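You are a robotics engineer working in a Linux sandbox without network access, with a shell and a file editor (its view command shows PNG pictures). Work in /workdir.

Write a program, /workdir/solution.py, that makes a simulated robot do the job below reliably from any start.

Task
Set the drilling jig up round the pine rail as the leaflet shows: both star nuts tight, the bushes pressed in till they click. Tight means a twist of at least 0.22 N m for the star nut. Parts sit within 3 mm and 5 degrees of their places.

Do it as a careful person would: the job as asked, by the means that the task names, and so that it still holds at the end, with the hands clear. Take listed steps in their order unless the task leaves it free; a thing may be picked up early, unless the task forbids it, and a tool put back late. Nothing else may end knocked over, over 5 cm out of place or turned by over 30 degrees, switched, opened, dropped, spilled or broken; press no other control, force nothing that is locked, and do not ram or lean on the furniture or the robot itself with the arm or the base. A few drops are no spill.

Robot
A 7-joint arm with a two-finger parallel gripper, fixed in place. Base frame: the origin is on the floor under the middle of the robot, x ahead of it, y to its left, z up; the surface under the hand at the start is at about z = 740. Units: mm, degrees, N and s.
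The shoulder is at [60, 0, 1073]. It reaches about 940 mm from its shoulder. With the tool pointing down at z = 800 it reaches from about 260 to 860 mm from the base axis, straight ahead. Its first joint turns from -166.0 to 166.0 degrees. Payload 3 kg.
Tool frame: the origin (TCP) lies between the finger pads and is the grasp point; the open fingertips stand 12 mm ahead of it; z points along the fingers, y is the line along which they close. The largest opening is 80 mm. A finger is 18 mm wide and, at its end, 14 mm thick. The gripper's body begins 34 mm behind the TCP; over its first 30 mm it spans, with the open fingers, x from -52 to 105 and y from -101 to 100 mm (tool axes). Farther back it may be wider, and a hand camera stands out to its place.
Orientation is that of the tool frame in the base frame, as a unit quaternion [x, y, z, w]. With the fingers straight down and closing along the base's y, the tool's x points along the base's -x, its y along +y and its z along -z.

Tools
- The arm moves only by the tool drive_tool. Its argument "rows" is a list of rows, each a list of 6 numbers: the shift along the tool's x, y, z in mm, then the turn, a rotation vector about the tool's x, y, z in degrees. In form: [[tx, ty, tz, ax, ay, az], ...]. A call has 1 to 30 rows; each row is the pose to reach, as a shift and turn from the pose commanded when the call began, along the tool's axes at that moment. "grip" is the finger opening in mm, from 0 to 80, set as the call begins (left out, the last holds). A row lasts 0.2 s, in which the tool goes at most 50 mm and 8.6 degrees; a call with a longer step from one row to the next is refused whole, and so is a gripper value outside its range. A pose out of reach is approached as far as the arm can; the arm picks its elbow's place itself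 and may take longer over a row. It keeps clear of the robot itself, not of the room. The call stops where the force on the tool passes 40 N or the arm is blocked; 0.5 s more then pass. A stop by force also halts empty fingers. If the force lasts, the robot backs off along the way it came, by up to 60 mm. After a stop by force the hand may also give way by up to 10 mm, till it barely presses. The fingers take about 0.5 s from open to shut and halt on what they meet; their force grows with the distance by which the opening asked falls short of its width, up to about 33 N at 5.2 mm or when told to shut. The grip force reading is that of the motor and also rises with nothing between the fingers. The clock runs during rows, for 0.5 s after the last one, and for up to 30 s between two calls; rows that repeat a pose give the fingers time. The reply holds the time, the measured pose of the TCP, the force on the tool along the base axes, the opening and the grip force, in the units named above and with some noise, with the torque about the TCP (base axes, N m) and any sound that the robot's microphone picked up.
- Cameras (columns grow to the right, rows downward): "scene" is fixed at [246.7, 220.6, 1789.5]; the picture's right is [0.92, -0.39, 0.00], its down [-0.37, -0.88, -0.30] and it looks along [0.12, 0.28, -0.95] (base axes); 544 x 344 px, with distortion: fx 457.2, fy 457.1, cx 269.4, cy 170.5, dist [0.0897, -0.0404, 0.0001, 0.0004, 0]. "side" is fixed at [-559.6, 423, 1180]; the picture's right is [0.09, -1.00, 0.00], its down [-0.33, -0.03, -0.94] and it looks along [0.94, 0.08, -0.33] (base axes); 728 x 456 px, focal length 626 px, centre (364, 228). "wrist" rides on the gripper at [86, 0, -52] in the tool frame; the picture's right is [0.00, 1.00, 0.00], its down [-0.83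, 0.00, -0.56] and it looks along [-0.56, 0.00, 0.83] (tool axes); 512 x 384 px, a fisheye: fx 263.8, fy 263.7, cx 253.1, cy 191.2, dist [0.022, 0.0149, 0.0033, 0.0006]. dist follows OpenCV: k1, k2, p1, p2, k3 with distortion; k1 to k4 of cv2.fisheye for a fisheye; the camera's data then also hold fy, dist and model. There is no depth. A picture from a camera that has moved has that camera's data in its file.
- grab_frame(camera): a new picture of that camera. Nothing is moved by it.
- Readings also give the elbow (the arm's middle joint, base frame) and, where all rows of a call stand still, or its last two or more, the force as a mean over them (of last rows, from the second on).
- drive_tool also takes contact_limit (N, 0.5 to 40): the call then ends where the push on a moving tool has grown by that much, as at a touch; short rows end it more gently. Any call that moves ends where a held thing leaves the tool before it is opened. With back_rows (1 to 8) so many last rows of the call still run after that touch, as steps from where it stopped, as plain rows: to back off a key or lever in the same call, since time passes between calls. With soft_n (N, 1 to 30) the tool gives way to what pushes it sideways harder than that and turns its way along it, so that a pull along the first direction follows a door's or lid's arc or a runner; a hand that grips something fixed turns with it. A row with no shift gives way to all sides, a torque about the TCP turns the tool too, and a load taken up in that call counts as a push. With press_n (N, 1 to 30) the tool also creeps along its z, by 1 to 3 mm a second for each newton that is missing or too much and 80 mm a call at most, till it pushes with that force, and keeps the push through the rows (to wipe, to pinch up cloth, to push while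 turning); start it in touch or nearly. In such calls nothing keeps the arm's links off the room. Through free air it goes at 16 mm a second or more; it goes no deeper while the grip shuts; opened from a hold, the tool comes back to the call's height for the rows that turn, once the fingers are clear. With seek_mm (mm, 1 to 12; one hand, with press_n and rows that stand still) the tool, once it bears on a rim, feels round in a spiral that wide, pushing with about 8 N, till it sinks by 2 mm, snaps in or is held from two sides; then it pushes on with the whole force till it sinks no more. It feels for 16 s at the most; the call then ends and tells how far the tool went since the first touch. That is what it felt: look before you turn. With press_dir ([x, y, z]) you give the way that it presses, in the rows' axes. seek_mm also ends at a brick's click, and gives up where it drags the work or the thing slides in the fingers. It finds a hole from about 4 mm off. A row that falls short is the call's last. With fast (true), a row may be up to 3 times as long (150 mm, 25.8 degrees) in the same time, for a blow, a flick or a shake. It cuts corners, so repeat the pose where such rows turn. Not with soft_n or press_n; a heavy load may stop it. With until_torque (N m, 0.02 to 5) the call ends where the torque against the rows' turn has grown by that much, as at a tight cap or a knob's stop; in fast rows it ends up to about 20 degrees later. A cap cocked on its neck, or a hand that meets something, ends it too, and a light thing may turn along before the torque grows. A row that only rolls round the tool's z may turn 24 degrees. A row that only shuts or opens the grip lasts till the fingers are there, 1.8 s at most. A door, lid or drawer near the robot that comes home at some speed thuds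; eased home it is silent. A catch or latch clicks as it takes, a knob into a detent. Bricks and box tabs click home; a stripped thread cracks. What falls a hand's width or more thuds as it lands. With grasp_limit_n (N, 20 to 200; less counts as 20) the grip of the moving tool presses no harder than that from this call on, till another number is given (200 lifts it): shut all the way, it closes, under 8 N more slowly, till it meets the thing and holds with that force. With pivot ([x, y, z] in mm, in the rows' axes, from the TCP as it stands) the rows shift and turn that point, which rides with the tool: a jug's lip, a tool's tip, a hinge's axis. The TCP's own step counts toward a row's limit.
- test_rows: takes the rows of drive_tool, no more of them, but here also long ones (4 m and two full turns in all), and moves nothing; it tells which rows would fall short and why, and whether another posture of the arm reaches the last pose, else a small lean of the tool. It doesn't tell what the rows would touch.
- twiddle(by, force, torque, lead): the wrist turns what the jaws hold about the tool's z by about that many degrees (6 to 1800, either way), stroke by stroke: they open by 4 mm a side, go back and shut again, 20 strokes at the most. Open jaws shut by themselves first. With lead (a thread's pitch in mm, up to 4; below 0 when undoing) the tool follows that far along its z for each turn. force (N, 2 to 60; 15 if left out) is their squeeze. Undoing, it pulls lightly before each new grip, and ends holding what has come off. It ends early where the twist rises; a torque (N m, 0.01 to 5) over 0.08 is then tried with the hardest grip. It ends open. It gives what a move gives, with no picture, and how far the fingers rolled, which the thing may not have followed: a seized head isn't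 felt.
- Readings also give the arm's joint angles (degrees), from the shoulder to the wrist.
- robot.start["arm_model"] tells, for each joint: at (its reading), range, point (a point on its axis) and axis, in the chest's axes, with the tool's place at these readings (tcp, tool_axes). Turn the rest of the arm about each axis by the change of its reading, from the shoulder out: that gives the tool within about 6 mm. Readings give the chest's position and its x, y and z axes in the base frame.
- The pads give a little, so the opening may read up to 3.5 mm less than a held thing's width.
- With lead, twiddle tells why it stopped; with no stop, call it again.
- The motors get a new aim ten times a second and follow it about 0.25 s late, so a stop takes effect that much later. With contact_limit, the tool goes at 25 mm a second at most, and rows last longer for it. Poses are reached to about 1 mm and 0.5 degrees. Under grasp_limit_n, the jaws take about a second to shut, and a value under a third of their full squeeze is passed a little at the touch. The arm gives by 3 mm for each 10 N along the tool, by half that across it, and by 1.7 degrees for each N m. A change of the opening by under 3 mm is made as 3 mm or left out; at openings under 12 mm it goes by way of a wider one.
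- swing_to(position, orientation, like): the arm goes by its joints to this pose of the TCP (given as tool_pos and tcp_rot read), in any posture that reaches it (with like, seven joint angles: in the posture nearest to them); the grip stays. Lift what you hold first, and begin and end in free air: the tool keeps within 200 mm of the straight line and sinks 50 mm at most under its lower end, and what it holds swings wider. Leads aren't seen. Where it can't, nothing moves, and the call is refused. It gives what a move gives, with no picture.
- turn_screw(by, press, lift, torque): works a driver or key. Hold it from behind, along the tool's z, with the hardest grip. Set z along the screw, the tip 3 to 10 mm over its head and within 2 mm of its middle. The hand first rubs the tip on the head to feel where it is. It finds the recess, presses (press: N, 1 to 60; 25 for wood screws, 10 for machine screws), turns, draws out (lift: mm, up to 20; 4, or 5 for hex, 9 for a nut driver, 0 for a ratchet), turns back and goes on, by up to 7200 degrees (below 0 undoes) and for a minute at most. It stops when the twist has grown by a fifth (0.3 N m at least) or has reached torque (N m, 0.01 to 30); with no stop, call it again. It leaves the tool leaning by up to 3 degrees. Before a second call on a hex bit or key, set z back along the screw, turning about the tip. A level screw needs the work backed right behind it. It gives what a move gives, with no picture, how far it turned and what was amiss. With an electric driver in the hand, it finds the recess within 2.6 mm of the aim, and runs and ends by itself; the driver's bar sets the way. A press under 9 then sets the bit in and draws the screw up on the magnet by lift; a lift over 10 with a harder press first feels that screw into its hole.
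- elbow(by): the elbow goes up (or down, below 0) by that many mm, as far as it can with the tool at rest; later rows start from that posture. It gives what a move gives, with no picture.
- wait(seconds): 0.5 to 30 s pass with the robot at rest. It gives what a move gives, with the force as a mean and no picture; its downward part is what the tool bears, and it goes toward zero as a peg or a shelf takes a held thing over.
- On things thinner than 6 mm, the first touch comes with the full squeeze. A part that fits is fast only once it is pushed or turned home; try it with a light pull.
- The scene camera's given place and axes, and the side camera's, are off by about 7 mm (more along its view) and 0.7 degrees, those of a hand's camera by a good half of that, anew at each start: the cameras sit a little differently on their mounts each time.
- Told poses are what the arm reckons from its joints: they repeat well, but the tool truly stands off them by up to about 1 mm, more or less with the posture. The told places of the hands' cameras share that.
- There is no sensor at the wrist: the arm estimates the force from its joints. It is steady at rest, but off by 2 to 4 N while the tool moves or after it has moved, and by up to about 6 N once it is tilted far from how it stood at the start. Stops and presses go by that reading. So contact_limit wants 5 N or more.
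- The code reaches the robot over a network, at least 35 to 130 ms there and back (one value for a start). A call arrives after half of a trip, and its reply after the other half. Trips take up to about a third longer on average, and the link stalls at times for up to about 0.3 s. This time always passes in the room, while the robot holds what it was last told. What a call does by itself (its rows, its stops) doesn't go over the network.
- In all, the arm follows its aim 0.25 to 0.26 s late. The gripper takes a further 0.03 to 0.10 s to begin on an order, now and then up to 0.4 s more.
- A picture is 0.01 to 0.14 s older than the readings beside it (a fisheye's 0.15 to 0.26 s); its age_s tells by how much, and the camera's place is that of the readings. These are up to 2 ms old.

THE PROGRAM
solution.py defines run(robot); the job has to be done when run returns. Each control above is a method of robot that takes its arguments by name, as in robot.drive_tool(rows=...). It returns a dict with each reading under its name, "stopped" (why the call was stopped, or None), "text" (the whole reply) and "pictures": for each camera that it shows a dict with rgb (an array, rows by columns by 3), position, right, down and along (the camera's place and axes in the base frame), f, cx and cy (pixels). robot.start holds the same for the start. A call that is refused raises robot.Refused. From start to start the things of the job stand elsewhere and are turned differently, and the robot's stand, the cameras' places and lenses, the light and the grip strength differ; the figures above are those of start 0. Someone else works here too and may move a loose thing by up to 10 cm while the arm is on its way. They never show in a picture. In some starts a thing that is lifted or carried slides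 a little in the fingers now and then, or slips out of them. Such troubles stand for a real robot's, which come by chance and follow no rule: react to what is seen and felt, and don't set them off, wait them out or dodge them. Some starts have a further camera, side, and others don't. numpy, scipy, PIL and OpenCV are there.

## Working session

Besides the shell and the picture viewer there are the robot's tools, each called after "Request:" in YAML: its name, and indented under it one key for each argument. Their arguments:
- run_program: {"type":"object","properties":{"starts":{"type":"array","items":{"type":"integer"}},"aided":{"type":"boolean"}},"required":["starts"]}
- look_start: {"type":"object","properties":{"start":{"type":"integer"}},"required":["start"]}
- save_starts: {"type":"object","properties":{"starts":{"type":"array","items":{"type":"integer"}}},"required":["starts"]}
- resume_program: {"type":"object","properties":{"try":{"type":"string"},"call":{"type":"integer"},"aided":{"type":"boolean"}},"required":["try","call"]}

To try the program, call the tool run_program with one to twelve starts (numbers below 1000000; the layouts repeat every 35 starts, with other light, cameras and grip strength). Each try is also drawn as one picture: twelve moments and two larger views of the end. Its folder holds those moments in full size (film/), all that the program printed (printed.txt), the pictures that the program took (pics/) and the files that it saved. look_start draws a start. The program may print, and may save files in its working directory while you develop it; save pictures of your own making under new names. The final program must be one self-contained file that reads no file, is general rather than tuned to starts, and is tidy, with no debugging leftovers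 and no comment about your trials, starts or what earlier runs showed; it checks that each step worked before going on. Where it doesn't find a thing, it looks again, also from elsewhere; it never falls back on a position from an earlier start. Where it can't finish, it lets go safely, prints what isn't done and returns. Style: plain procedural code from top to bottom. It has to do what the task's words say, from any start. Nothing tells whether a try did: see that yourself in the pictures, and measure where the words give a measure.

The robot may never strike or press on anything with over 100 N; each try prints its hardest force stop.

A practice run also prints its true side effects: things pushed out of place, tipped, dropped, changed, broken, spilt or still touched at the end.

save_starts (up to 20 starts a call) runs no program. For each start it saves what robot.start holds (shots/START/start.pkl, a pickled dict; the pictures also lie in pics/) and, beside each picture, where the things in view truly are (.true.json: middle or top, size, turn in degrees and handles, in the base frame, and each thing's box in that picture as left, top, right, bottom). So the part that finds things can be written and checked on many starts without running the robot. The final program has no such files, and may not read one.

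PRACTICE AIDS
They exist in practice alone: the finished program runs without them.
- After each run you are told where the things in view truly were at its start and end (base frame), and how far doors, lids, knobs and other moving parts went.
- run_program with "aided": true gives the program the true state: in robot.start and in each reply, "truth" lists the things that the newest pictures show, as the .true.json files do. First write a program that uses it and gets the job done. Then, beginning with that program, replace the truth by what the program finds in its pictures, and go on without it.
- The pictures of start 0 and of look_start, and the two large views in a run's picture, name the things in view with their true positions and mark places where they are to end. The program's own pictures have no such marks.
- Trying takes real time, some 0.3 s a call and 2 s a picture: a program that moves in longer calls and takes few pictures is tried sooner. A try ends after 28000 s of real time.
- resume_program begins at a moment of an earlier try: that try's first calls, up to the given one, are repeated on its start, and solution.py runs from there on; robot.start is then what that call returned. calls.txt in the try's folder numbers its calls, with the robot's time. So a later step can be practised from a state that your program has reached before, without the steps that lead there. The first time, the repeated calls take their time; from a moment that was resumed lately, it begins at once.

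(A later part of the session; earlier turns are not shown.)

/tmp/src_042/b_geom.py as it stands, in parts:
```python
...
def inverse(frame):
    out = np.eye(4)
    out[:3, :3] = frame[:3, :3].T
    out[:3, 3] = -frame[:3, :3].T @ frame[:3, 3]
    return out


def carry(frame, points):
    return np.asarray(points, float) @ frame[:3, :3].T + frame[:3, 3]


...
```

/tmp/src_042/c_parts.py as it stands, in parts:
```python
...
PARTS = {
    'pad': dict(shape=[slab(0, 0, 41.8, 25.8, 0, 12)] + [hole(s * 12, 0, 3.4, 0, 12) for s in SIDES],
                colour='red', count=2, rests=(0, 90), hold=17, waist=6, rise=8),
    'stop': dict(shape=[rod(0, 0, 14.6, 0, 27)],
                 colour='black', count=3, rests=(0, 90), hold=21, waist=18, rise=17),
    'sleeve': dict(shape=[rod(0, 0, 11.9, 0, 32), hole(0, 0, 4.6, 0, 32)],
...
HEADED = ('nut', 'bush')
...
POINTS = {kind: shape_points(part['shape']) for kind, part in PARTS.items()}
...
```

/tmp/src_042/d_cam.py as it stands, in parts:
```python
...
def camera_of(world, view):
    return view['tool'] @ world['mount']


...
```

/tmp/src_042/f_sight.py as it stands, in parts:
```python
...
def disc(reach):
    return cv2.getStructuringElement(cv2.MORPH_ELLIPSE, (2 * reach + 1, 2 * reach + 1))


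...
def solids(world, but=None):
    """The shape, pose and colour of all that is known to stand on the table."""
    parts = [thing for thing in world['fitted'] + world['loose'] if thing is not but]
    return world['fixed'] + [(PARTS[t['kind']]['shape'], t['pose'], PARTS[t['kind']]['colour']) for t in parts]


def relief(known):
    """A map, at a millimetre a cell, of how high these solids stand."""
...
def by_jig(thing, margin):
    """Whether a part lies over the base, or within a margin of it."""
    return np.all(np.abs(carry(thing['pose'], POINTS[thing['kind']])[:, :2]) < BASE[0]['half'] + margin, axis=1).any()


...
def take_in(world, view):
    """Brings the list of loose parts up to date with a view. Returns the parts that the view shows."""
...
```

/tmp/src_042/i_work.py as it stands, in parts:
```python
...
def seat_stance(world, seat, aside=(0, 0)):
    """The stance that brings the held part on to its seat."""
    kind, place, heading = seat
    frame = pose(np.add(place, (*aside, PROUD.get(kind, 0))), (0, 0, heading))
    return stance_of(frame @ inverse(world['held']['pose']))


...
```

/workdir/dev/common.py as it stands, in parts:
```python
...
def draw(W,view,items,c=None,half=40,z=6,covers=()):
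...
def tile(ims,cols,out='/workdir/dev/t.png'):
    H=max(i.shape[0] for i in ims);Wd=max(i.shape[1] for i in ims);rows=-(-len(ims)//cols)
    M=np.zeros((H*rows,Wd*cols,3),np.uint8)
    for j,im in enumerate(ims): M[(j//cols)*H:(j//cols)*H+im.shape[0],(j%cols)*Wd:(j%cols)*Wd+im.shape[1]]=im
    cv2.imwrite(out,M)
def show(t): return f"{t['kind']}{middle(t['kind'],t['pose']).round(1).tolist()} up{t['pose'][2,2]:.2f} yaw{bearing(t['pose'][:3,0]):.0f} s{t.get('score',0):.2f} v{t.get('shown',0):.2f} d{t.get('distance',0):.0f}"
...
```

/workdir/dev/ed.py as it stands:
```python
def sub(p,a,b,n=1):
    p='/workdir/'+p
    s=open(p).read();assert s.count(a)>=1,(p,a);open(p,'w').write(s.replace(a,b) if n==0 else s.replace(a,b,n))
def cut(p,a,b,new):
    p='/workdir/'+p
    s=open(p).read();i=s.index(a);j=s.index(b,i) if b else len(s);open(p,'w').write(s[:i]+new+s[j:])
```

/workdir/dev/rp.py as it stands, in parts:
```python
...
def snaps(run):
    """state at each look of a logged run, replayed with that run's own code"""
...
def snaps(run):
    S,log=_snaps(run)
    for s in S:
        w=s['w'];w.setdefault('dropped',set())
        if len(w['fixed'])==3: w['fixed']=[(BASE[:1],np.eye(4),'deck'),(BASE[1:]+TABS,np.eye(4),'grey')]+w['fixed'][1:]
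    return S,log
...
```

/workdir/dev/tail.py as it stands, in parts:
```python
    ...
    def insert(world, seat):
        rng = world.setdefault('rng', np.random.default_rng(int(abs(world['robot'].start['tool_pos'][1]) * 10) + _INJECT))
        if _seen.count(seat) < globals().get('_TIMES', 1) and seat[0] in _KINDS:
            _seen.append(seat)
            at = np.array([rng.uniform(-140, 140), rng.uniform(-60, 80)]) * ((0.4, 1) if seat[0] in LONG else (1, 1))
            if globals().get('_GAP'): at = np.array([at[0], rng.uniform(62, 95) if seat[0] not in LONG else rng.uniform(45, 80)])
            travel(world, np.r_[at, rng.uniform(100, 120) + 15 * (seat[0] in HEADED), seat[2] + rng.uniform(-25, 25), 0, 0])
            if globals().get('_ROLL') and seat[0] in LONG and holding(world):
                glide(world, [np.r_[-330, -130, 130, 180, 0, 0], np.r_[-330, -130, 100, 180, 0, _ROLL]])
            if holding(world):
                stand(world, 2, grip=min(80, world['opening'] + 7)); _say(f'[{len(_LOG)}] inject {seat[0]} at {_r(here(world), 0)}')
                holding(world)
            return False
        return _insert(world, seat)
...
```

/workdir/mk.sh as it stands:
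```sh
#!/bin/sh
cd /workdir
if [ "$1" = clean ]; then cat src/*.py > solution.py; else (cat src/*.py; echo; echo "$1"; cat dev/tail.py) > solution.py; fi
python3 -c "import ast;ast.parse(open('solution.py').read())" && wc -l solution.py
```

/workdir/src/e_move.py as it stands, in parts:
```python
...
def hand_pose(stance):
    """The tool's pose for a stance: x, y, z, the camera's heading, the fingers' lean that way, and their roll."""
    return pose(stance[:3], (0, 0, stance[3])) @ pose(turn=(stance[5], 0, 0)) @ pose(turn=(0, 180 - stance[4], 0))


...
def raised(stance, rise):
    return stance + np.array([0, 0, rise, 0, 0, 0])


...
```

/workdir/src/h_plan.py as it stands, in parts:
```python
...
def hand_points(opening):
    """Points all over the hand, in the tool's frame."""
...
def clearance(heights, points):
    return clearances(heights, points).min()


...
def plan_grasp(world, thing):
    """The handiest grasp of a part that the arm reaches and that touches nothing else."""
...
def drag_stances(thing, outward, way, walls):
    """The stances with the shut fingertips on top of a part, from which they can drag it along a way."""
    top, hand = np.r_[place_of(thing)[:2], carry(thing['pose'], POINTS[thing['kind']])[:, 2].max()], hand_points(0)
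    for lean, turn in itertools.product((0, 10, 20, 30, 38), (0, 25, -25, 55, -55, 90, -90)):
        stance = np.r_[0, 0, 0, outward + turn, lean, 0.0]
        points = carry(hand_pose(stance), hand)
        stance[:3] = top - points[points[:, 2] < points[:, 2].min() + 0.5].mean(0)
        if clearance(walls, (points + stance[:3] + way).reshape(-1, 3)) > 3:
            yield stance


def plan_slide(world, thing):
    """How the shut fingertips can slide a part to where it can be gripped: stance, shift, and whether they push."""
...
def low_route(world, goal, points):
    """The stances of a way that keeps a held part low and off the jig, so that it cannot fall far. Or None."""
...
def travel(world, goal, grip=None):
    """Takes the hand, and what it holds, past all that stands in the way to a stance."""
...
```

Request:
run_program:
  starts: [1,6,9,14,19,23,27,30]

```text
start 1: the program ran to its end; ended at 1235 s after 508 calls; force stops 0; side effects: none; picture: runs/044_start1/film.png
truly, at the start (base frame, mm): rest pad middle [168.0, 794.0, 746.0], turned -16.0 degrees; rest pad middle [104.0, 737.0, 746.0], turned -25.0 degrees; round locating stop middle [492.0, 510.0, 753.0], turned -111.0 degrees; round locating stop middle [680.0, 471.0, 753.0], turned 152.0 degrees; round locating stop middle [237.0, 853.0, 753.0], turned -52.0 degrees; pine rail blank middle [35.0, 580.0, 750.0], turned -2.0 degrees; spacer sleeve middle [208.0, 536.0, 756.0], turned 13.0 degrees; spacer sleeve middle [67.0, 834.0, 756.0], turned 55.0 degrees; drill plate middle [389.0, 679.0, 759.0], turned -45.0 degrees; drill bush middle [585.0, 393.0, 751.0], turned 9.0 degrees; drill bush middle [577.0, 461.0, 751.0], turned 60.0 degrees; star nut middle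 [495.0, 666.0, 754.0], turned 63.0 degrees; star nut middle [371.0, 390.0, 754.0], turned -117.0 degrees
truly, at the end (base frame, mm): rest pad middle [346.0, 548.0, 762.0], turned -45.0 degrees; rest pad middle [258.0, 636.0, 762.0], turned -44.0 degrees; round locating stop middle [285.0, 663.0, 769.0], turned -164.0 degrees; round locating stop middle [373.0, 575.0, 769.0], turned -84.0 degrees; round locating stop middle [275.0, 565.0, 769.0], turned 145.0 degrees; pine rail blank middle [302.0, 592.0, 778.0], turned -45.0 degrees; spacer sleeve middle [222.0, 672.0, 772.0], turned 13.0 degrees; spacer sleeve middle [382.0, 512.0, 772.0], turned -35.0 degrees; drill plate middle [302.0, 592.0, 793.0], turned -45.0 degrees; drill bush middle [351.0, 542.0, 801.0], turned -158.0 degrees; drill bush middle [252.0, 642.0, 801.0], turned -124.0 degrees; star nut middle [382.0, 512.0, 812.0], turned -118.0 degrees; star nut middle [222.0, 672.0, 812.0], turned 124.0 degrees; jig leaflet middle [558.0, 842.0, 873.0], turned -46.0 degrees
The stop has slipped out of the fingers.
The stop has slipped out of the fingers.
The stop has slipped out of the fingers.
The plate has slipped out of the fingers.
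The bush has slipped out of the fingers.
The bush has slipped out of the fingers.
The jig is set up.

start 6: the program ran to its end; ended at 1039 s after 473 calls; force stops 0; side effects: none; picture: runs/044_start6/film.png
truly, at the start (base frame, mm): rest pad middle [412.0, 19.0, 746.0], turned 103.0 degrees; rest pad middle [431.0, -66.0, 746.0], turned 42.0 degrees; round locating stop middle [557.0, -393.0, 753.0], turned 170.0 degrees; round locating stop middle [446.0, -321.0, 753.0], turned -151.0 degrees; round locating stop middle [565.0, 197.0, 753.0], turned 172.0 degrees; pine rail blank middle [382.0, 178.0, 750.0], turned -102.0 degrees; spacer sleeve middle [704.0, 223.0, 756.0], turned 34.0 degrees; spacer sleeve middle [591.0, 389.0, 756.0], turned -65.0 degrees; drill plate middle [705.0, -45.0, 759.0], turned -90.0 degrees; drill bush middle [686.0, -394.0, 751.0], turned 11.0 degrees; drill bush middle [534.0, -249.0, 751.0], turned -162.0 degrees; star nut middle [485.0, -378.0, 754.0], turned 167.0 degrees; star nut middle [720.0, -315.0, 754.0], turned 78.0 degrees
truly, at the end (base frame, mm): rest pad middle [582.0, 17.0, 762.0], turned 90.0 degrees; rest pad middle [582.0, -107.0, 762.0], turned 90.0 degrees; round locating stop middle [620.0, -107.0, 769.0], turned -176.0 degrees; round locating stop middle [620.0, 17.0, 769.0], turned -120.0 degrees; round locating stop middle [665.0, 42.0, 760.0], turned -59.0 degrees; pine rail blank middle [382.0, 178.0, 750.0], turned -102.0 degrees; spacer sleeve middle [704.0, 223.0, 756.0], turned 34.0 degrees; spacer sleeve middle [591.0, 389.0, 756.0], turned -65.0 degrees; drill plate middle [705.0, -45.0, 759.0], turned -90.0 degrees; drill bush middle [686.0, -394.0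, 751.0], turned 11.0 degrees; drill bush middle [534.0, -249.0, 751.0], turned -162.0 degrees; star nut middle [485.0, -378.0, 754.0], turned 167.0 degrees; star nut middle [720.0, -315.0, 754.0], turned 78.0 degrees; jig leaflet middle [887.0, -95.0, 873.0], turned -81.0 degrees
The stop has slipped out of the fingers.
The stop has slipped out of the fingers.
Not done: stop, sleeve, sleeve, rail, plate, nut, nut, bush, bush.

start 9: the program ran to its end; ended at 2330 s after 686 calls; force stops 3, the hardest at 44 N; side effects: none; picture: runs/044_start9/film.png
truly, at the start (base frame, mm): rest pad middle [440.0, 713.0, 746.0], turned -36.0 degrees; rest pad middle [571.0, 613.0, 746.0], turned 35.0 degrees; round locating stop middle [590.0, 9.0, 753.0], turned -76.0 degrees; round locating stop middle [477.0, 147.0, 753.0], turned -87.0 degrees; round locating stop middle [350.0, 267.0, 753.0], turned 51.0 degrees; pine rail blank middle [159.0, 522.0, 750.0], turned 105.0 degrees; spacer sleeve middle [426.0, 611.0, 756.0], turned -148.0 degrees; spacer sleeve middle [315.0, 696.0, 756.0], turned 26.0 degrees; drill plate middle [566.0, 502.0, 759.0], turned -45.0 degrees; drill bush middle [634.0, 552.0, 751.0], turned -32.0 degrees; drill bush middle [719.0, 362.0, 751.0], turned 37.0 degrees; star nut middle [407.0, 234.0, 754.0], turned -149.0 degrees; star nut middle [683.0, 123.0, 754.0], turned 89.0 degrees
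truly, at the end (base frame, mm): rest pad middle [522.0, 371.0, 762.0], turned -44.0 degrees; rest pad middle [435.0, 459.0, 762.0], turned -46.0 degrees; round locating stop middle [452.0, 388.0, 769.0], turned -142.0 degrees; round locating stop middle [550.0, 399.0, 769.0], turned -148.0 degrees; round locating stop middle [462.0, 486.0, 769.0], turned -101.0 degrees; pine rail blank middle [478.0, 415.0, 778.0], turned 135.0 degrees; spacer sleeve middle [399.0, 495.0, 772.0], turned -148.0 degrees; spacer sleeve middle [559.0, 335.0, 772.0], turned 26.0 degrees; drill plate middle [479.0, 415.0, 793.0], turned -45.0 degrees; drill bush middle [429.0, 465.0, 801.0], turned 33.0 degrees; drill bush middle [437.0, 509.0, 767.0], turned -121.0 degrees; star nut middle [399.0, 495.0, 812.0], turned -116.0 degrees; star nut middle [559.0, 335.0, 812.0], turned 125.0 degrees; lock ring middle [148.0, 838.0, 748.0], turned -45.0 degrees; jig leaflet middle [664.0, 736.0, 873.0], turned -47.0 degrees; thumb nut middle [79.0, 779.0, 747.0], turned -45.0 degrees
The stop has slipped out of the fingers.
The stop has slipped out of the fingers.
The stop has slipped out of the fingers.
The plate has slipped out of the fingers.
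The bush has slipped out of the fingers.
The bush did not click.
The plate is taken off again and turned over.
The bush has slipped out of the fingers.
Not done: bush.

start 14: the program ran to its end; ended at 1456 s after 557 calls; force stops 0; side effects: none; picture: runs/044_start14/film.png
truly, at the start (base frame, mm): rest pad middle [625.0, 366.0, 746.0], turned -40.0 degrees; rest pad middle [667.0, -23.0, 746.0], turned 175.0 degrees; round locating stop middle [540.0, -337.0, 753.0], turned 48.0 degrees; round locating stop middle [479.0, -337.0, 753.0], turned -120.0 degrees; round locating stop middle [791.0, 202.0, 753.0], turned -91.0 degrees; pine rail blank middle [437.0, 307.0, 750.0], turned 157.0 degrees; spacer sleeve middle [467.0, 14.0, 756.0], turned 20.0 degrees; spacer sleeve middle [740.0, 269.0, 756.0], turned 109.0 degrees; drill plate middle [705.0, -45.0, 759.0], turned -90.0 degrees; drill bush middle [463.0, -231.0, 751.0], turned 106.0 degrees; drill bush middle [669.0, -337.0, 751.0], turned 153.0 degrees; star nut middle [538.0, -238.0, 754.0], turned 18.0 degrees; star nut middle [698.0, -216.0, 754.0], turned -7.0 degrees
truly, at the end (base frame, mm): rest pad middle [582.0, -107.0, 762.0], turned 89.0 degrees; rest pad middle [582.0, 17.0, 762.0], turned 90.0 degrees; round locating stop middle [620.0, 17.0, 769.0], turned 50.0 degrees; round locating stop middle [544.0, -45.0, 769.0], turned -120.0 degrees; round locating stop middle [620.0, -107.0, 769.0], turned -95.0 degrees; pine rail blank middle [582.0, -45.0, 778.0], turned -90.0 degrees; spacer sleeve middle [582.0, -158.0, 772.0], turned 13.0 degrees; spacer sleeve middle [582.0, 68.0, 772.0], turned 35.0 degrees; drill plate middle [582.0, -45.0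, 793.0], turned -90.0 degrees; drill bush middle [582.0, 25.0, 801.0], turned -165.0 degrees; drill bush middle [582.0, -115.0, 801.0], turned 64.0 degrees; star nut middle [582.0, -158.0, 812.0], turned -52.0 degrees; star nut middle [582.0, 68.0, 812.0], turned -102.0 degrees; jig leaflet middle [903.0, -93.0, 873.0], turned -92.0 degrees
The pad has slipped out of the fingers.
The pad has slipped out of the fingers.
The sleeve has slipped out of the fingers.
The sleeve has slipped out of the fingers.
The rail has slipped out of the fingers.
The nut has slipped out of the fingers.
The nut has slipped out of the fingers.
The jig is set up.

start 19: the program ran to its end; ended at 1292 s after 525 calls; force stops 0; side effects: none; picture: runs/044_start19/film.png
truly, at the start (base frame, mm): rest pad middle [290.0, 588.0, 746.0], turned 98.0 degrees; rest pad middle [239.0, 455.0, 746.0], turned -100.0 degrees; round locating stop middle [658.0, 155.0, 753.0], turned -91.0 degrees; round locating stop middle [449.0, 231.0, 753.0], turned -69.0 degrees; round locating stop middle [386.0, 599.0, 753.0], turned 80.0 degrees; pine rail blank middle [338.0, 312.0, 750.0], turned -47.0 degrees; spacer sleeve middle [463.0, 684.0, 756.0], turned 90.0 degrees; spacer sleeve middle [437.0, 632.0, 756.0], turned 137.0 degrees; drill plate middle [601.0, 467.0, 759.0], turned -45.0 degrees; drill bush middle [830.0, 188.0, 751.0], turned -68.0 degrees; drill bush middle [668.0, 45.0, 751.0], turned 126.0 degrees; star nut middle [450.0, 98.0, 754.0], turned 102.0 degrees; star nut middle [778.0, 254.0, 754.0], turned -101.0 degrees
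truly, at the end (base frame, mm): rest pad middle [558.0, 336.0, 762.0], turned 135.0 degrees; rest pad middle [470.0, 424.0, 762.0], turned 135.0 degrees; round locating stop middle [497.0, 450.0, 769.0], turned -91.0 degrees; round locating stop middle [487.0, 353.0, 769.0], turned -124.0 degrees; round locating stop middle [585.0, 363.0, 769.0], turned 79.0 degrees; pine rail blank middle [514.0, 380.0, 778.0], turned -45.0 degrees; spacer sleeve middle [594.0, 300.0, 772.0], turned 113.0 degrees; spacer sleeve middle [434.0, 460.0, 772.0], turned 119.0 degrees; drill plate middle [514.0, 380.0, 793.0], turned -45.0 degrees; drill bush middle [563.0, 331.0, 801.0], turned -99.0 degrees; drill bush middle [464.0, 430.0, 801.0], turned -144.0 degrees; star nut middle [594.0, 300.0, 812.0], turned 65.0 degrees; star nut middle [434.0, 460.0, 812.0], turned 157.0 degrees; jig leaflet middle [751.0, 598.0, 873.0], turned -54.0 degrees
The pad has slipped out of the fingers.
The pad has slipped out of the fingers.
The sleeve has slipped out of the fingers.
The sleeve has slipped out of the fingers.
The rail has slipped out of the fingers.
The nut has slipped out of the fingers.
The nut has slipped out of the fingers.
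The jig is set up.

start 23: the program ran to its end; ended at 2300 s after 732 calls; force stops 2, the hardest at 44 N; side effects: none; picture: runs/044_start23/film.png
truly, at the start (base frame, mm): rest pad middle [516.0, 180.0, 746.0], turned 145.0 degrees; rest pad middle [787.0, 236.0, 746.0], turned -38.0 degrees; round locating stop middle [449.0, -339.0, 753.0], turned -28.0 degrees; round locating stop middle [586.0, -350.0, 753.0], turned -149.0 degrees; round locating stop middle [661.0, 241.0, 753.0], turned 44.0 degrees; pine rail blank middle [438.0, 252.0, 750.0], turned 92.0 degrees; spacer sleeve middle [473.0, -62.0, 756.0], turned 110.0 degrees; spacer sleeve middle [567.0, 362.0, 756.0], turned 98.0 degrees; drill plate middle [705.0, 5.0, 759.0], turned -90.0 degrees; drill bush middle [738.0, -161.0, 751.0], turned -158.0 degrees; drill bush middle [546.0, -300.0, 751.0], turned -90.0 degrees; star nut middle [761.0, -269.0, 754.0], turned -147.0 degrees; star nut middle [677.0, -213.0, 754.0], turned 157.0 degrees
truly, at the end (base frame, mm): rest pad middle [582.0, -57.0, 762.0], turned 90.0 degrees; rest pad middle [582.0, 67.0, 762.0], turned -90.0 degrees; round locating stop middle [620.0, -57.0, 769.0], turned -11.0 degrees; round locating stop middle [544.0, 5.0, 769.0], turned 0.0 degrees; round locating stop middle [621.0, 67.0, 769.0], turned 12.0 degrees; pine rail blank middle [582.0, 5.0, 778.0], turned 89.0 degrees; spacer sleeve middle [582.0, 118.0, 772.0], turned 110.0 degrees; spacer sleeve middle [582.0, -108.0, 772.0], turned 37.0 degrees; drill plate middle [582.0, 5.0, 793.0], turned -90.0 degrees; drill bush middle [582.0, 75.0, 801.0], turned -143.0 degrees; drill bush middle [582.0, -65.0, 801.0],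 turned 68.0 degrees; star nut middle [582.0, -108.0, 812.0], turned -176.0 degrees; star nut middle [582.0, 118.0, 812.0], turned 19.0 degrees; jig leaflet middle [941.0, -92.0, 873.0], turned -92.0 degrees
The pad has slipped out of the fingers.
The stop has slipped out of the fingers.
The stop has slipped out of the fingers.
The stop has slipped out of the fingers.
The plate has slipped out of the fingers.
The bush has slipped out of the fingers.
The bush did not click.
The plate is taken off again and turned over.
The bush has slipped out of the fingers.
The jig is set up.

start 27: the program ran to its end; ended at 772 s after 365 calls; force stops 0; side effects: none; picture: runs/044_start27/film.png
truly, at the start (base frame, mm): rest pad middle [463.0, 652.0, 746.0], turned 14.0 degrees; rest pad middle [318.0, 702.0, 746.0], turned 59.0 degrees; round locating stop middle [475.0, 278.0, 753.0], turned -131.0 degrees; round locating stop middle [801.0, 363.0, 753.0], turned 20.0 degrees; round locating stop middle [320.0, 619.0, 753.0], turned 113.0 degrees; pine rail blank middle [296.0, 284.0, 750.0], turned 170.0 degrees; spacer sleeve middle [495.0, 597.0, 756.0], turned -106.0 degrees; spacer sleeve middle [445.0, 575.0, 756.0], turned 142.0 degrees; drill plate middle [601.0, 467.0, 759.0], turned -45.0 degrees; drill bush middle [682.0, 474.0, 751.0], turned -146.0 degrees; drill bush middle [655.0, 157.0, 751.0], turned -128.0 degrees; star nut middle [742.0, 41.0, 754.0], turned 63.0 degrees; star nut middle [724.0, 345.0, 754.0], turned -177.0 degrees
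truly, at the end (base frame, mm): rest pad middle [470.0, 424.0, 762.0], turned -45.0 degrees; rest pad middle [558.0, 336.0, 762.0], turned -45.0 degrees; round locating stop middle [585.0, 363.0, 769.0], turned 44.0 degrees; round locating stop middle [222.0, 47.0, 61.0], turned -156.0 degrees; round locating stop middle [497.0, 451.0, 769.0], turned 38.0 degrees; pine rail blank middle [296.0, 284.0, 750.0], turned 170.0 degrees; spacer sleeve middle [516.0, 672.0, 756.0], turned -93.0 degrees; spacer sleeve middle [445.0, 575.0, 756.0], turned 142.0 degrees; drill plate middle [601.0, 467.0, 759.0], turned -45.0 degrees; drill bush middle [682.0, 474.0, 751.0], turned -146.0 degrees; drill bush middle [655.0, 157.0, 751.0], turned -128.0 degrees; star nut middle [742.0, 41.0, 754.0], turned 63.0 degrees; star nut middle [724.0, 345.0, 754.0], turned -177.0 degrees; jig leaflet middle [752.0, 611.0, 873.0], turned -45.0 degrees
The stop has slipped out of the fingers.
The stop has slipped out of the fingers.
Not done: stop, sleeve, sleeve, rail, plate, nut, nut, bush, bush.

start 30: the program ran to its end; ended at 1064 s after 393 calls; force stops 0; side effects: none; picture: runs/044_start30/film.png
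truly, at the start (base frame, mm): rest pad middle [388.0, 87.0, 746.0], turned 175.0 degrees; rest pad middle [767.0, 31.0, 746.0], turned -81.0 degrees; round locating stop middle [536.0, -316.0, 753.0], turned -78.0 degrees; round locating stop middle [482.0, -356.0, 753.0], turned -102.0 degrees; round locating stop middle [429.0, -51.0, 753.0], turned -128.0 degrees; pine rail blank middle [546.0, 283.0, 750.0], turned -11.0 degrees; spacer sleeve middle [683.0, 270.0, 756.0], turned -59.0 degrees; spacer sleeve middle [662.0, 97.0, 756.0], turned -57.0 degrees; drill plate middle [705.0, -95.0, 759.0], turned -90.0 degrees; drill bush middle [391.0, -110.0, 751.0], turned 65.0 degrees; drill bush middle [671.0, -377.0, 751.0], turned 176.0 degrees; star nut middle [789.0, -210.0, 754.0], turned 66.0 degrees; star nut middle [553.0, -486.0, 754.0], turned -114.0 degrees
truly, at the end (base frame, mm): rest pad middle [582.0, -157.0, 762.0], turned 90.0 degrees; rest pad middle [582.0, -33.0, 762.0], turned -90.0 degrees; round locating stop middle [620.0, -33.0, 769.0], turned 5.0 degrees; round locating stop middle [543.0, -95.0, 769.0], turned -143.0 degrees; round locating stop middle [620.0, -157.0, 769.0], turned 164.0 degrees; pine rail blank middle [581.0, -94.0, 778.0], turned 91.0 degrees; spacer sleeve middle [582.0, -208.0, 772.0], turned -59.0 degrees; spacer sleeve middle [582.0, 18.0, 772.0], turned -56.0 degrees; drill plate middle [582.0, -95.0, 793.0], turned -90.0 degrees; drill bush middle [391.0, -110.0, 751.0], turned 65.0 degrees; drill bush middle [547.0, -126.0, 768.0], turned -178.0 degrees; star nut middle [582.0, 18.0, 812.0], turned 21.0 degrees; star nut middle [582.0, -208.0, 812.0], turned -99.0 degrees; thumb nut middle [557.0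, 445.0, 747.0], turned -90.0 degrees; lock ring middle [647.0, 438.0, 748.0], turned -90.0 degrees; baffle disc middle [557.0, 525.0, 745.0], turned -90.0 degrees
The stop has slipped out of the fingers.
The stop has slipped out of the fingers.
The stop has slipped out of the fingers.
The stop has slipped out of the fingers.
The plate has slipped out of the fingers.
The bush has slipped out of the fingers.
Not done: bush, bush.
```

```bash
cd /workdir; for s in 6 9 30; do echo == $s; awk '/inject/{n=NR} {a[NR]=$0} END{for(i=n;i<=NR&&i<n+16;i++)print a[i]}' runs/044_start$s/trace.txt | cut -c1-170; done; grep inject runs/044_start27/trace.txt; grep -A4 "inject plate" runs/044_start9/trace.txt runs/044_start23/trace.txt | cut -c1-190
```

```text
== 6
[92] inject stop at [-111.0, 38.0, 106.0, -264.0, 0.0, -0.0]
[112 215s] search: stop[-484.0, 45.7, 37.6] up0.36 yaw120 s0.85; stop[347.3, -24.9, 13.5] up1.00 yaw0 s0.98
[118 227s] measure_hold: True d[-0.7, -0.0, -0.4] turn[-0.1, 0.4, 0.0] open 29.1
[119 229s] pick_up: stop[347.3, -24.9, 13.5] up1.00 yaw0 s0.98 -> [348.5, -25.2, 21.0, 75.0, 0.0, 0.0] direct=True m7 cost 2
[121 234s] measure_hold: True d[0.2, 0.0, -0.1] turn[0.0, 0.1, -0.0] open 29.1
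[123 238s] insert: True off [0.8, 0.4, 0.8, -0.1, -0.0, 0.3]
[127 242s] seated: stop True [0.5, -0.2, -0.1] tilt 1.0
[130 250s] pick_up: stop[-484.0, 45.7, 37.6] up0.36 yaw120 s0.85 FAILED
[160 314s] search: stop[-64.5, 84.6, 34.5] up0.00 yaw-89 s0.64
[162 321s] pick_up: stop[-64.5, 84.6, 34.5] up0.00 yaw-89 s0.64 FAILED
[180 360s] search: stop[-454.1, 29.9, 56.7] up0.39 yaw30 s0.86
[182 366s] pick_up: stop[-454.1, 29.9, 56.7] up0.39 yaw30 s0.86 FAILED
[200 405s] search: stop[-486.8, 47.6, 35.8] up0.19 yaw7 s0.83
[202 410s] pick_up: stop[-486.8, 47.6, 35.8] up0.19 yaw7 s0.83 FAILED
[221 450s] search: stop[-460.3, 33.6, 52.5] up0.39 yaw30 s0.82
[223 456s] pick_up: stop[-460.3, 33.6, 52.5] up0.39 yaw30 s0.82 FAILED
== 9
[665] inject bush at [-118.0, 37.0, 124.0, 6.0, 0.0, -0.0]
[673 2293s] search: bush[-95.7, 37.8, 27.5] up-1.00 yaw0 s0.88
[673 2293s] make_room: False
[673 2293s] slide_free: False [-132.1, 36.6, 156.1, 10.1, -15.1, -0.2]
[677 2304s] search: bush[-95.1, 37.9, 27.5] up-1.00 yaw0 s0.86
[677 2304s] make_room: False
[677 2304s] slide_free: False [-292.1, 99.1, 259.5, -269.9, -11.9, -0.0]
[681 2314s] search: bush[-99.9, 37.5, 27.5] up1.00 yaw0 s0.88
[681 2314s] make_room: False
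[681 2314s] slide_free: False [-291.8, 100.4, 260.2, 89.8, -11.9, 0.3]
[685 2324s] search: bush[-100.0, 37.3, 27.5] up1.00 yaw0 s0.89
[685 2324s] make_room: False
[685 2324s] slide_free: False [-292.5, 99.6, 258.3, -270.0, -12.4, -0.1]
cpu 115
== 30
[369] inject bush at [23.0, -39.0, 122.0, -176.0, 0.0, 0.0]
[377 1013s] search: bush[30.5, -35.3, 27.8] up0.00 yaw91 s0.92; bush[14.2, -190.8, 11.5] up1.00 yaw0 s0.98
[377 1013s] make_room: False
[377 1013s] slide_free: False [12.0, -38.8, 150.3, 10.0, -15.2, 0.2]
[384 1032s] search: bush[14.9, -191.3, 11.5] up1.00 yaw0 s0.87; bush[31.4, -33.5, 27.8] up0.00 yaw95 s0.81
[384 1032s] make_room: False
[384 1032s] slide_free: False [-2.2, 90.7, 242.5, -269.7, -21.8, -0.0]
[390 1048s] search: bush[14.1, -189.1, 11.5] up1.00 yaw0 s0.90; bush[31.0, -33.6, 27.8] up0.00 yaw94 s0.83
[390 1048s] make_room: False
[390 1048s] slide_free: False [-2.3, 88.9, 242.3, 89.9, -22.1, 0.2]
[392 1057s] search: bush[31.2, -32.8, 27.8] up0.00 yaw88 s0.80; bush[13.6, -189.3, 11.5] up1.00 yaw0 s0.92
[392 1057s] make_room: False
[392 1057s] slide_free: False [-292.0, -141.7, 241.7, 89.8, -22.0, 0.1]
cpu 96
[75] inject stop at [120.0, 23.0, 113.0, 87.0, 0.0, -0.0]
[138] inject stop at [71.0, 25.0, 114.0, 67.0, 0.0, 0.0]
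runs/044_start9/trace.txt:[238] inject plate at [36.0, 46.0, 118.0, -178.0, -0.0, -0.0]
runs/044_start9/trace.txt-[246 502s] search: plate[33.5, 84.8, 13.8] up0.93 yaw-180 s1.01
runs/044_start9/trace.txt-[246 502s] make_room: False
runs/044_start9/trace.txt-[255 535s] slide_free: True [36.3, 80.4, 79.2, -89.9, 0.1, -0.1]
runs/044_start9/trace.txt-[261 554s] search: plate[-106.7, 85.5, 14.6] up0.90 yaw-180 s0.98
--
runs/044_start23/trace.txt:[254] inject plate at [11.0, 10.0, 103.0, -174.0, 0.0, 0.0]
runs/044_start23/trace.txt-[262 485s] seated: plate False NONE
runs/044_start23/trace.txt-[268 500s] search: plate[11.2, 51.6, 48.8] up0.99 yaw-173 s1.01
runs/044_start23/trace.txt-[274 512s] measure_hold: True d[0.2, -0.3, -0.3] turn[-0.0, 0.0, -0.0] open 39.8
runs/044_start23/trace.txt-[275 514s] pick_up: plate[11.2, 51.6, 48.8] up0.99 yaw-173 s1.01 -> [11.3, 53.0, 57.1, 7.0, 0.0, -9.5] direct=True m7 cost 24
```

```bash
cd /workdir; cat > dev/q61.py <<'EOF'
exec(open('/workdir/dev/rp.py').read())
ims=[]
for run,c in (('044_start6',(-87,83,20)),('044_start9',(-96,37,27)),('044_start30',(31,-35,28))):
    S,log=snaps('/workdir/runs/'+run)
    V=[s for s in S[-40:]]
    def d(s):
        cam=camera_of(s['w'],s['view']);p=carry(inverse(cam),c);return np.linalg.norm(p)+150*np.arctan2(np.hypot(*p[:2]),p[2])
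    V.sort(key=d);used=[]
    for s in V:
        e=camera_of(s['w'],s['view'])[:3,3]
        if all(np.linalg.norm(e-u)>60 for u in used) and len(used)<4:
            used.append(e);ims.append(draw(s['w'],s['view'],[],np.array(c,float),half=60,z=3))
tile(ims,4)
EOF
python3 dev/q61.py
```

```text
(no output)
```

View /workdir/dev/t.png

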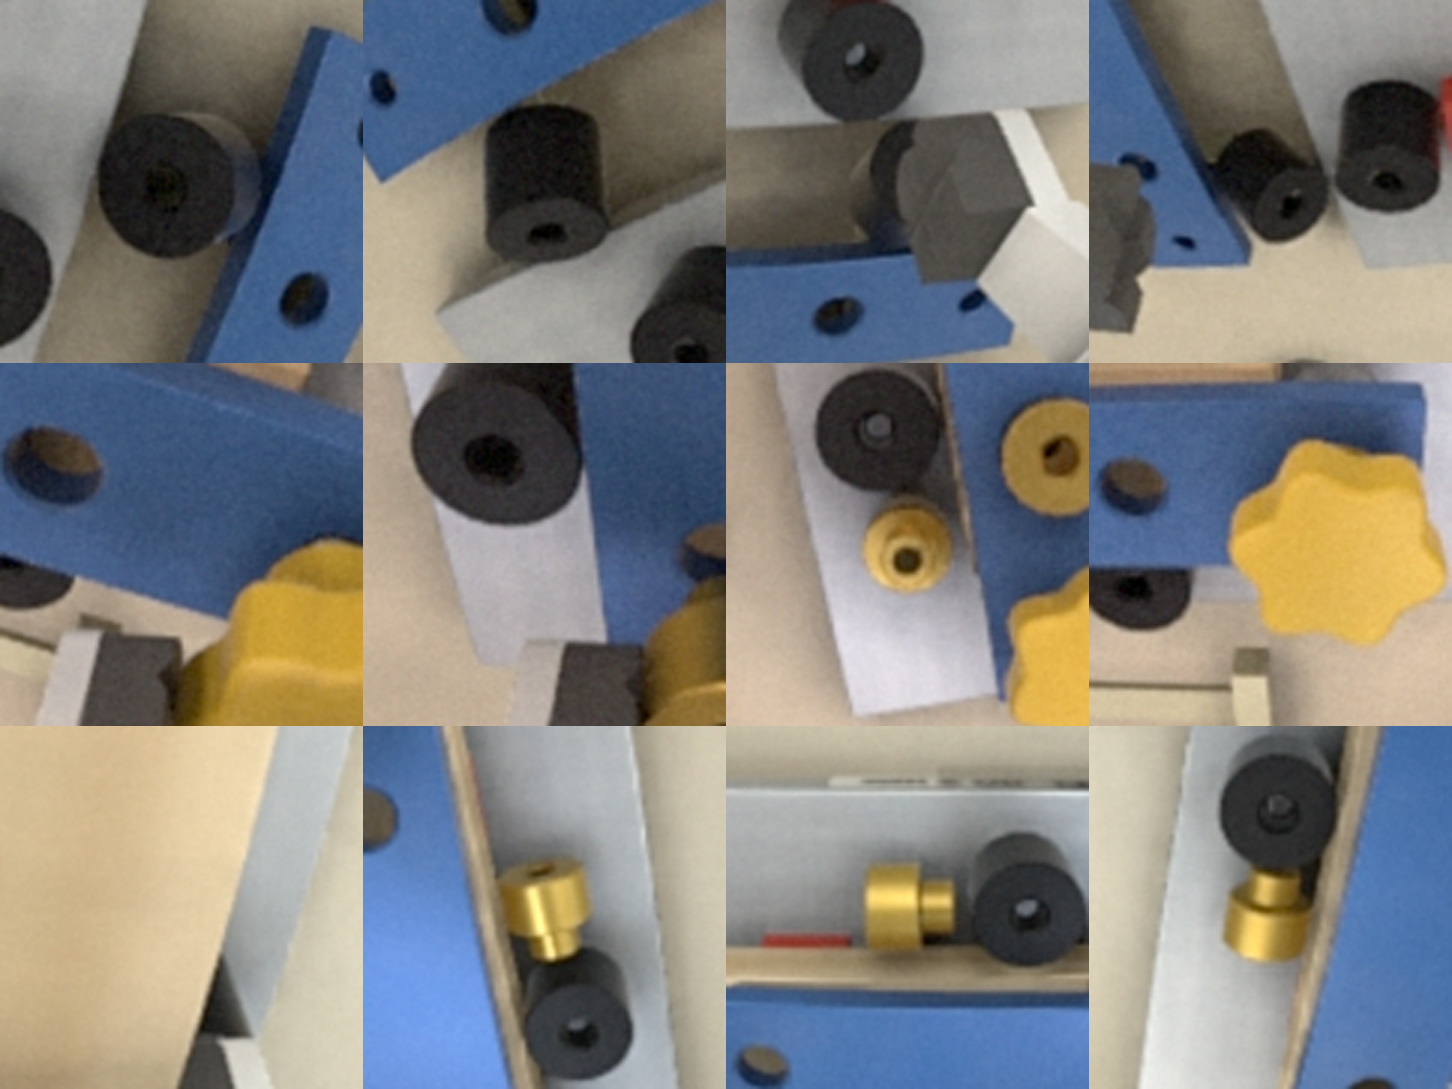

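```bash
cd /workdir; cat > /tmp/e4.py <<'EOF'
exec(open('dev/ed.py').read())
sub('src/h_plan.py',"""    for lean, turn in itertools.product((0, 10, 20, 30, 38), (0, 25, -25, 55, -55, 90, -90)):
        stance = np.r_[0, 0, 0, outward + turn, lean, 0.0]
        points = carry(hand_pose(stance), hand)
        stance[:3] = top - points[points[:, 2] < points[:, 2].min() + 0.5].mean(0)
        if clearance(walls, (points + stance[:3] + way).reshape(-1, 3)) > 3:
""","""    headings = np.r_[outward + np.array([0, 25, -25, 55, -55, 90, -90]), 0, 90, 180, 270]
    for off, lean, heading in itertools.product((0, 8, -8), (0, 10, 20, 30, 38), headings):
        stance = np.r_[0, 0, 0, heading, lean, 0.0]
        points = carry(hand_pose(stance), hand)
        stance[:3] = top + off * hand_pose(stance)[:3, 1] - points[points[:, 2] < points[:, 2].min() + 0.5].mean(0)
        if clearance(walls, (points + stance[:3] + way).reshape(-1, 3)) > 3:
""")
EOF
cat > dev/q62.py <<'EOF'
exec(open('/workdir/dev/rp.py').read())
for run in ('044_start9','044_start30'):
    S,log=snaps('/workdir/runs/'+run)
    for s in S[-14:]:
        w=s['w'];take_in(w,s['view'])
        for t in w['loose']:
            if t['kind']=='bush' and by_jig(t,-5):
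                t0=time.process_time();p=plan_slide(w,t)
                print(run,s['i'],show(t),plan_grasp(w,t) is not None,p and (p[0].round().tolist(),p[1].round().tolist(),p[2]),'%.1fs'%(time.process_time()-t0))
EOF
python3 /tmp/e4.py; python3 dev/q62.py | cut -c1-200
```

```text
044_start9 671 bush[-96.1, 37.9, 27.5] up-1.00 yaw0 s0.85 v1.00 d211 False ([-96.0, 45.0, 53.0, 90.0, 10.0, 0.0], [-45.0, 0.0, 0.0], False) 3.0s
044_start9 673 bush[-95.4, 37.8, 27.5] up-1.00 yaw0 s0.91 v1.00 d227 False ([-95.0, 45.0, 53.0, 90.0, 10.0, 0.0], [-45.0, 0.0, 0.0], False) 3.1s
044_start9 677 bush[-94.1, 38.0, 27.5] up-1.00 yaw0 s0.90 v1.00 d360 False ([-94.0, 45.0, 53.0, 90.0, 10.0, 0.0], [-45.0, 0.0, 0.0], False) 2.9s
044_start9 681 bush[-99.9, 37.4, 27.5] up1.00 yaw0 s0.88 v1.00 d357 False ([-106.0, 47.0, 53.0, 74.0, 10.0, 0.0], [-36.0, 27.0, 0.0], False) 3.0s
044_start9 685 bush[-92.8, 37.8, 26.0] up-1.00 yaw96 s0.89 v1.00 d361 False None 0.3s
044_start30 373 bush[30.6, -35.1, 27.8] up0.00 yaw92 s0.99 v1.00 d219 False ([27.0, -42.0, 55.0, 165.0, 30.0, 0.0], [-12.0, -44.0, 0.0], False) 3.7s
044_start30 375 bush[30.6, -35.1, 27.8] up0.00 yaw92 s0.90 v1.00 d216 False ([27.0, -42.0, 55.0, 165.0, 30.0, 0.0], [-12.0, -44.0, 0.0], False) 3.9s
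044_start30 377 bush[30.1, -35.7, 27.8] up0.00 yaw92 s0.92 v0.94 d220 False ([-77.0, -44.0, 62.0, 180.0, 38.0, 0.0], [45.0, 0.0, 0.0], False) 3.5s
044_start30 379 bush[30.0, -33.4, 27.8] up0.00 yaw91 s0.85 v0.63 d470 False None 6.2s
044_start30 382 bush[32.0, -32.2, 27.5] up1.00 yaw0 s0.77 v0.63 d447 False None 6.3s
044_start30 384 bush[32.2, -35.3, 27.5] up0.11 yaw90 s0.85 v0.93 d311 False ([35.0, -43.0, 53.0, 20.0, 0.0, 0.0], [45.0, 0.0, 0.0], False) 3.8s
044_start30 386 bush[29.2, -33.7, 27.8] up0.00 yaw91 s0.87 v0.63 d470 False None 6.3s
044_start30 388 bush[30.1, -33.3, 27.8] up0.00 yaw88 s0.78 v0.61 d443 False None 6.2s
044_start30 390 bush[31.5, -34.7, 27.8] up0.00 yaw90 s0.85 v0.90 d310 False None 6.4s
044_start30 392 bush[29.3, -33.9, 27.8] up0.00 yaw91 s0.85 v0.64 d470 False None 6.3s
```

```bash
cd /workdir; cat > /tmp/e5.py <<'EOF'
exec(open('dev/ed.py').read())
sub('src/h_plan.py',"(0, 8, -8), (0, 10, 20, 30, 38), headings","(0, 8, -8), (0, 10, 20, 30, 35), headings")
sub('dev/tail.py',"""            travel(world, np.r_[at, rng.uniform(100, 120) + 15 * (seat[0] in HEADED), seat[2] + rng.uniform(-25, 25), 0, 0])
""","""            goal = np.r_[at, rng.uniform(100, 120) + 15 * (seat[0] in HEADED), seat[2] + rng.uniform(-25, 25), 0, 0]
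            if globals().get('_LOW'):
                pts = np.vstack([hand_points(world['opening'] + 8)] + [carry(world['held']['pose'], POINTS[seat[0]] * (1, k, 1)) for k in (0, 1)])
                goal = low_route(world, raised(seat_stance(world, seat), PARTS[seat[0]]['rise'] + 10), pts)[-int(rng.integers(1, 6))].copy()
                goal[:2] += rng.normal(0, 18, 2)
                goal[2] += max(0, 8 - clearance(cv2.dilate(relief(solids(world)), disc(6)), carry(hand_pose(goal), pts)))
            travel(world, goal)
""")
EOF
python3 /tmp/e5.py; ./mk.sh "_INJECT=3;_LOW=1;_TIMES=1;_GROUPS=[('pad','stop','sleeve','nut','rail','bush','plate')]"
```

```text
2023 solution.py
```

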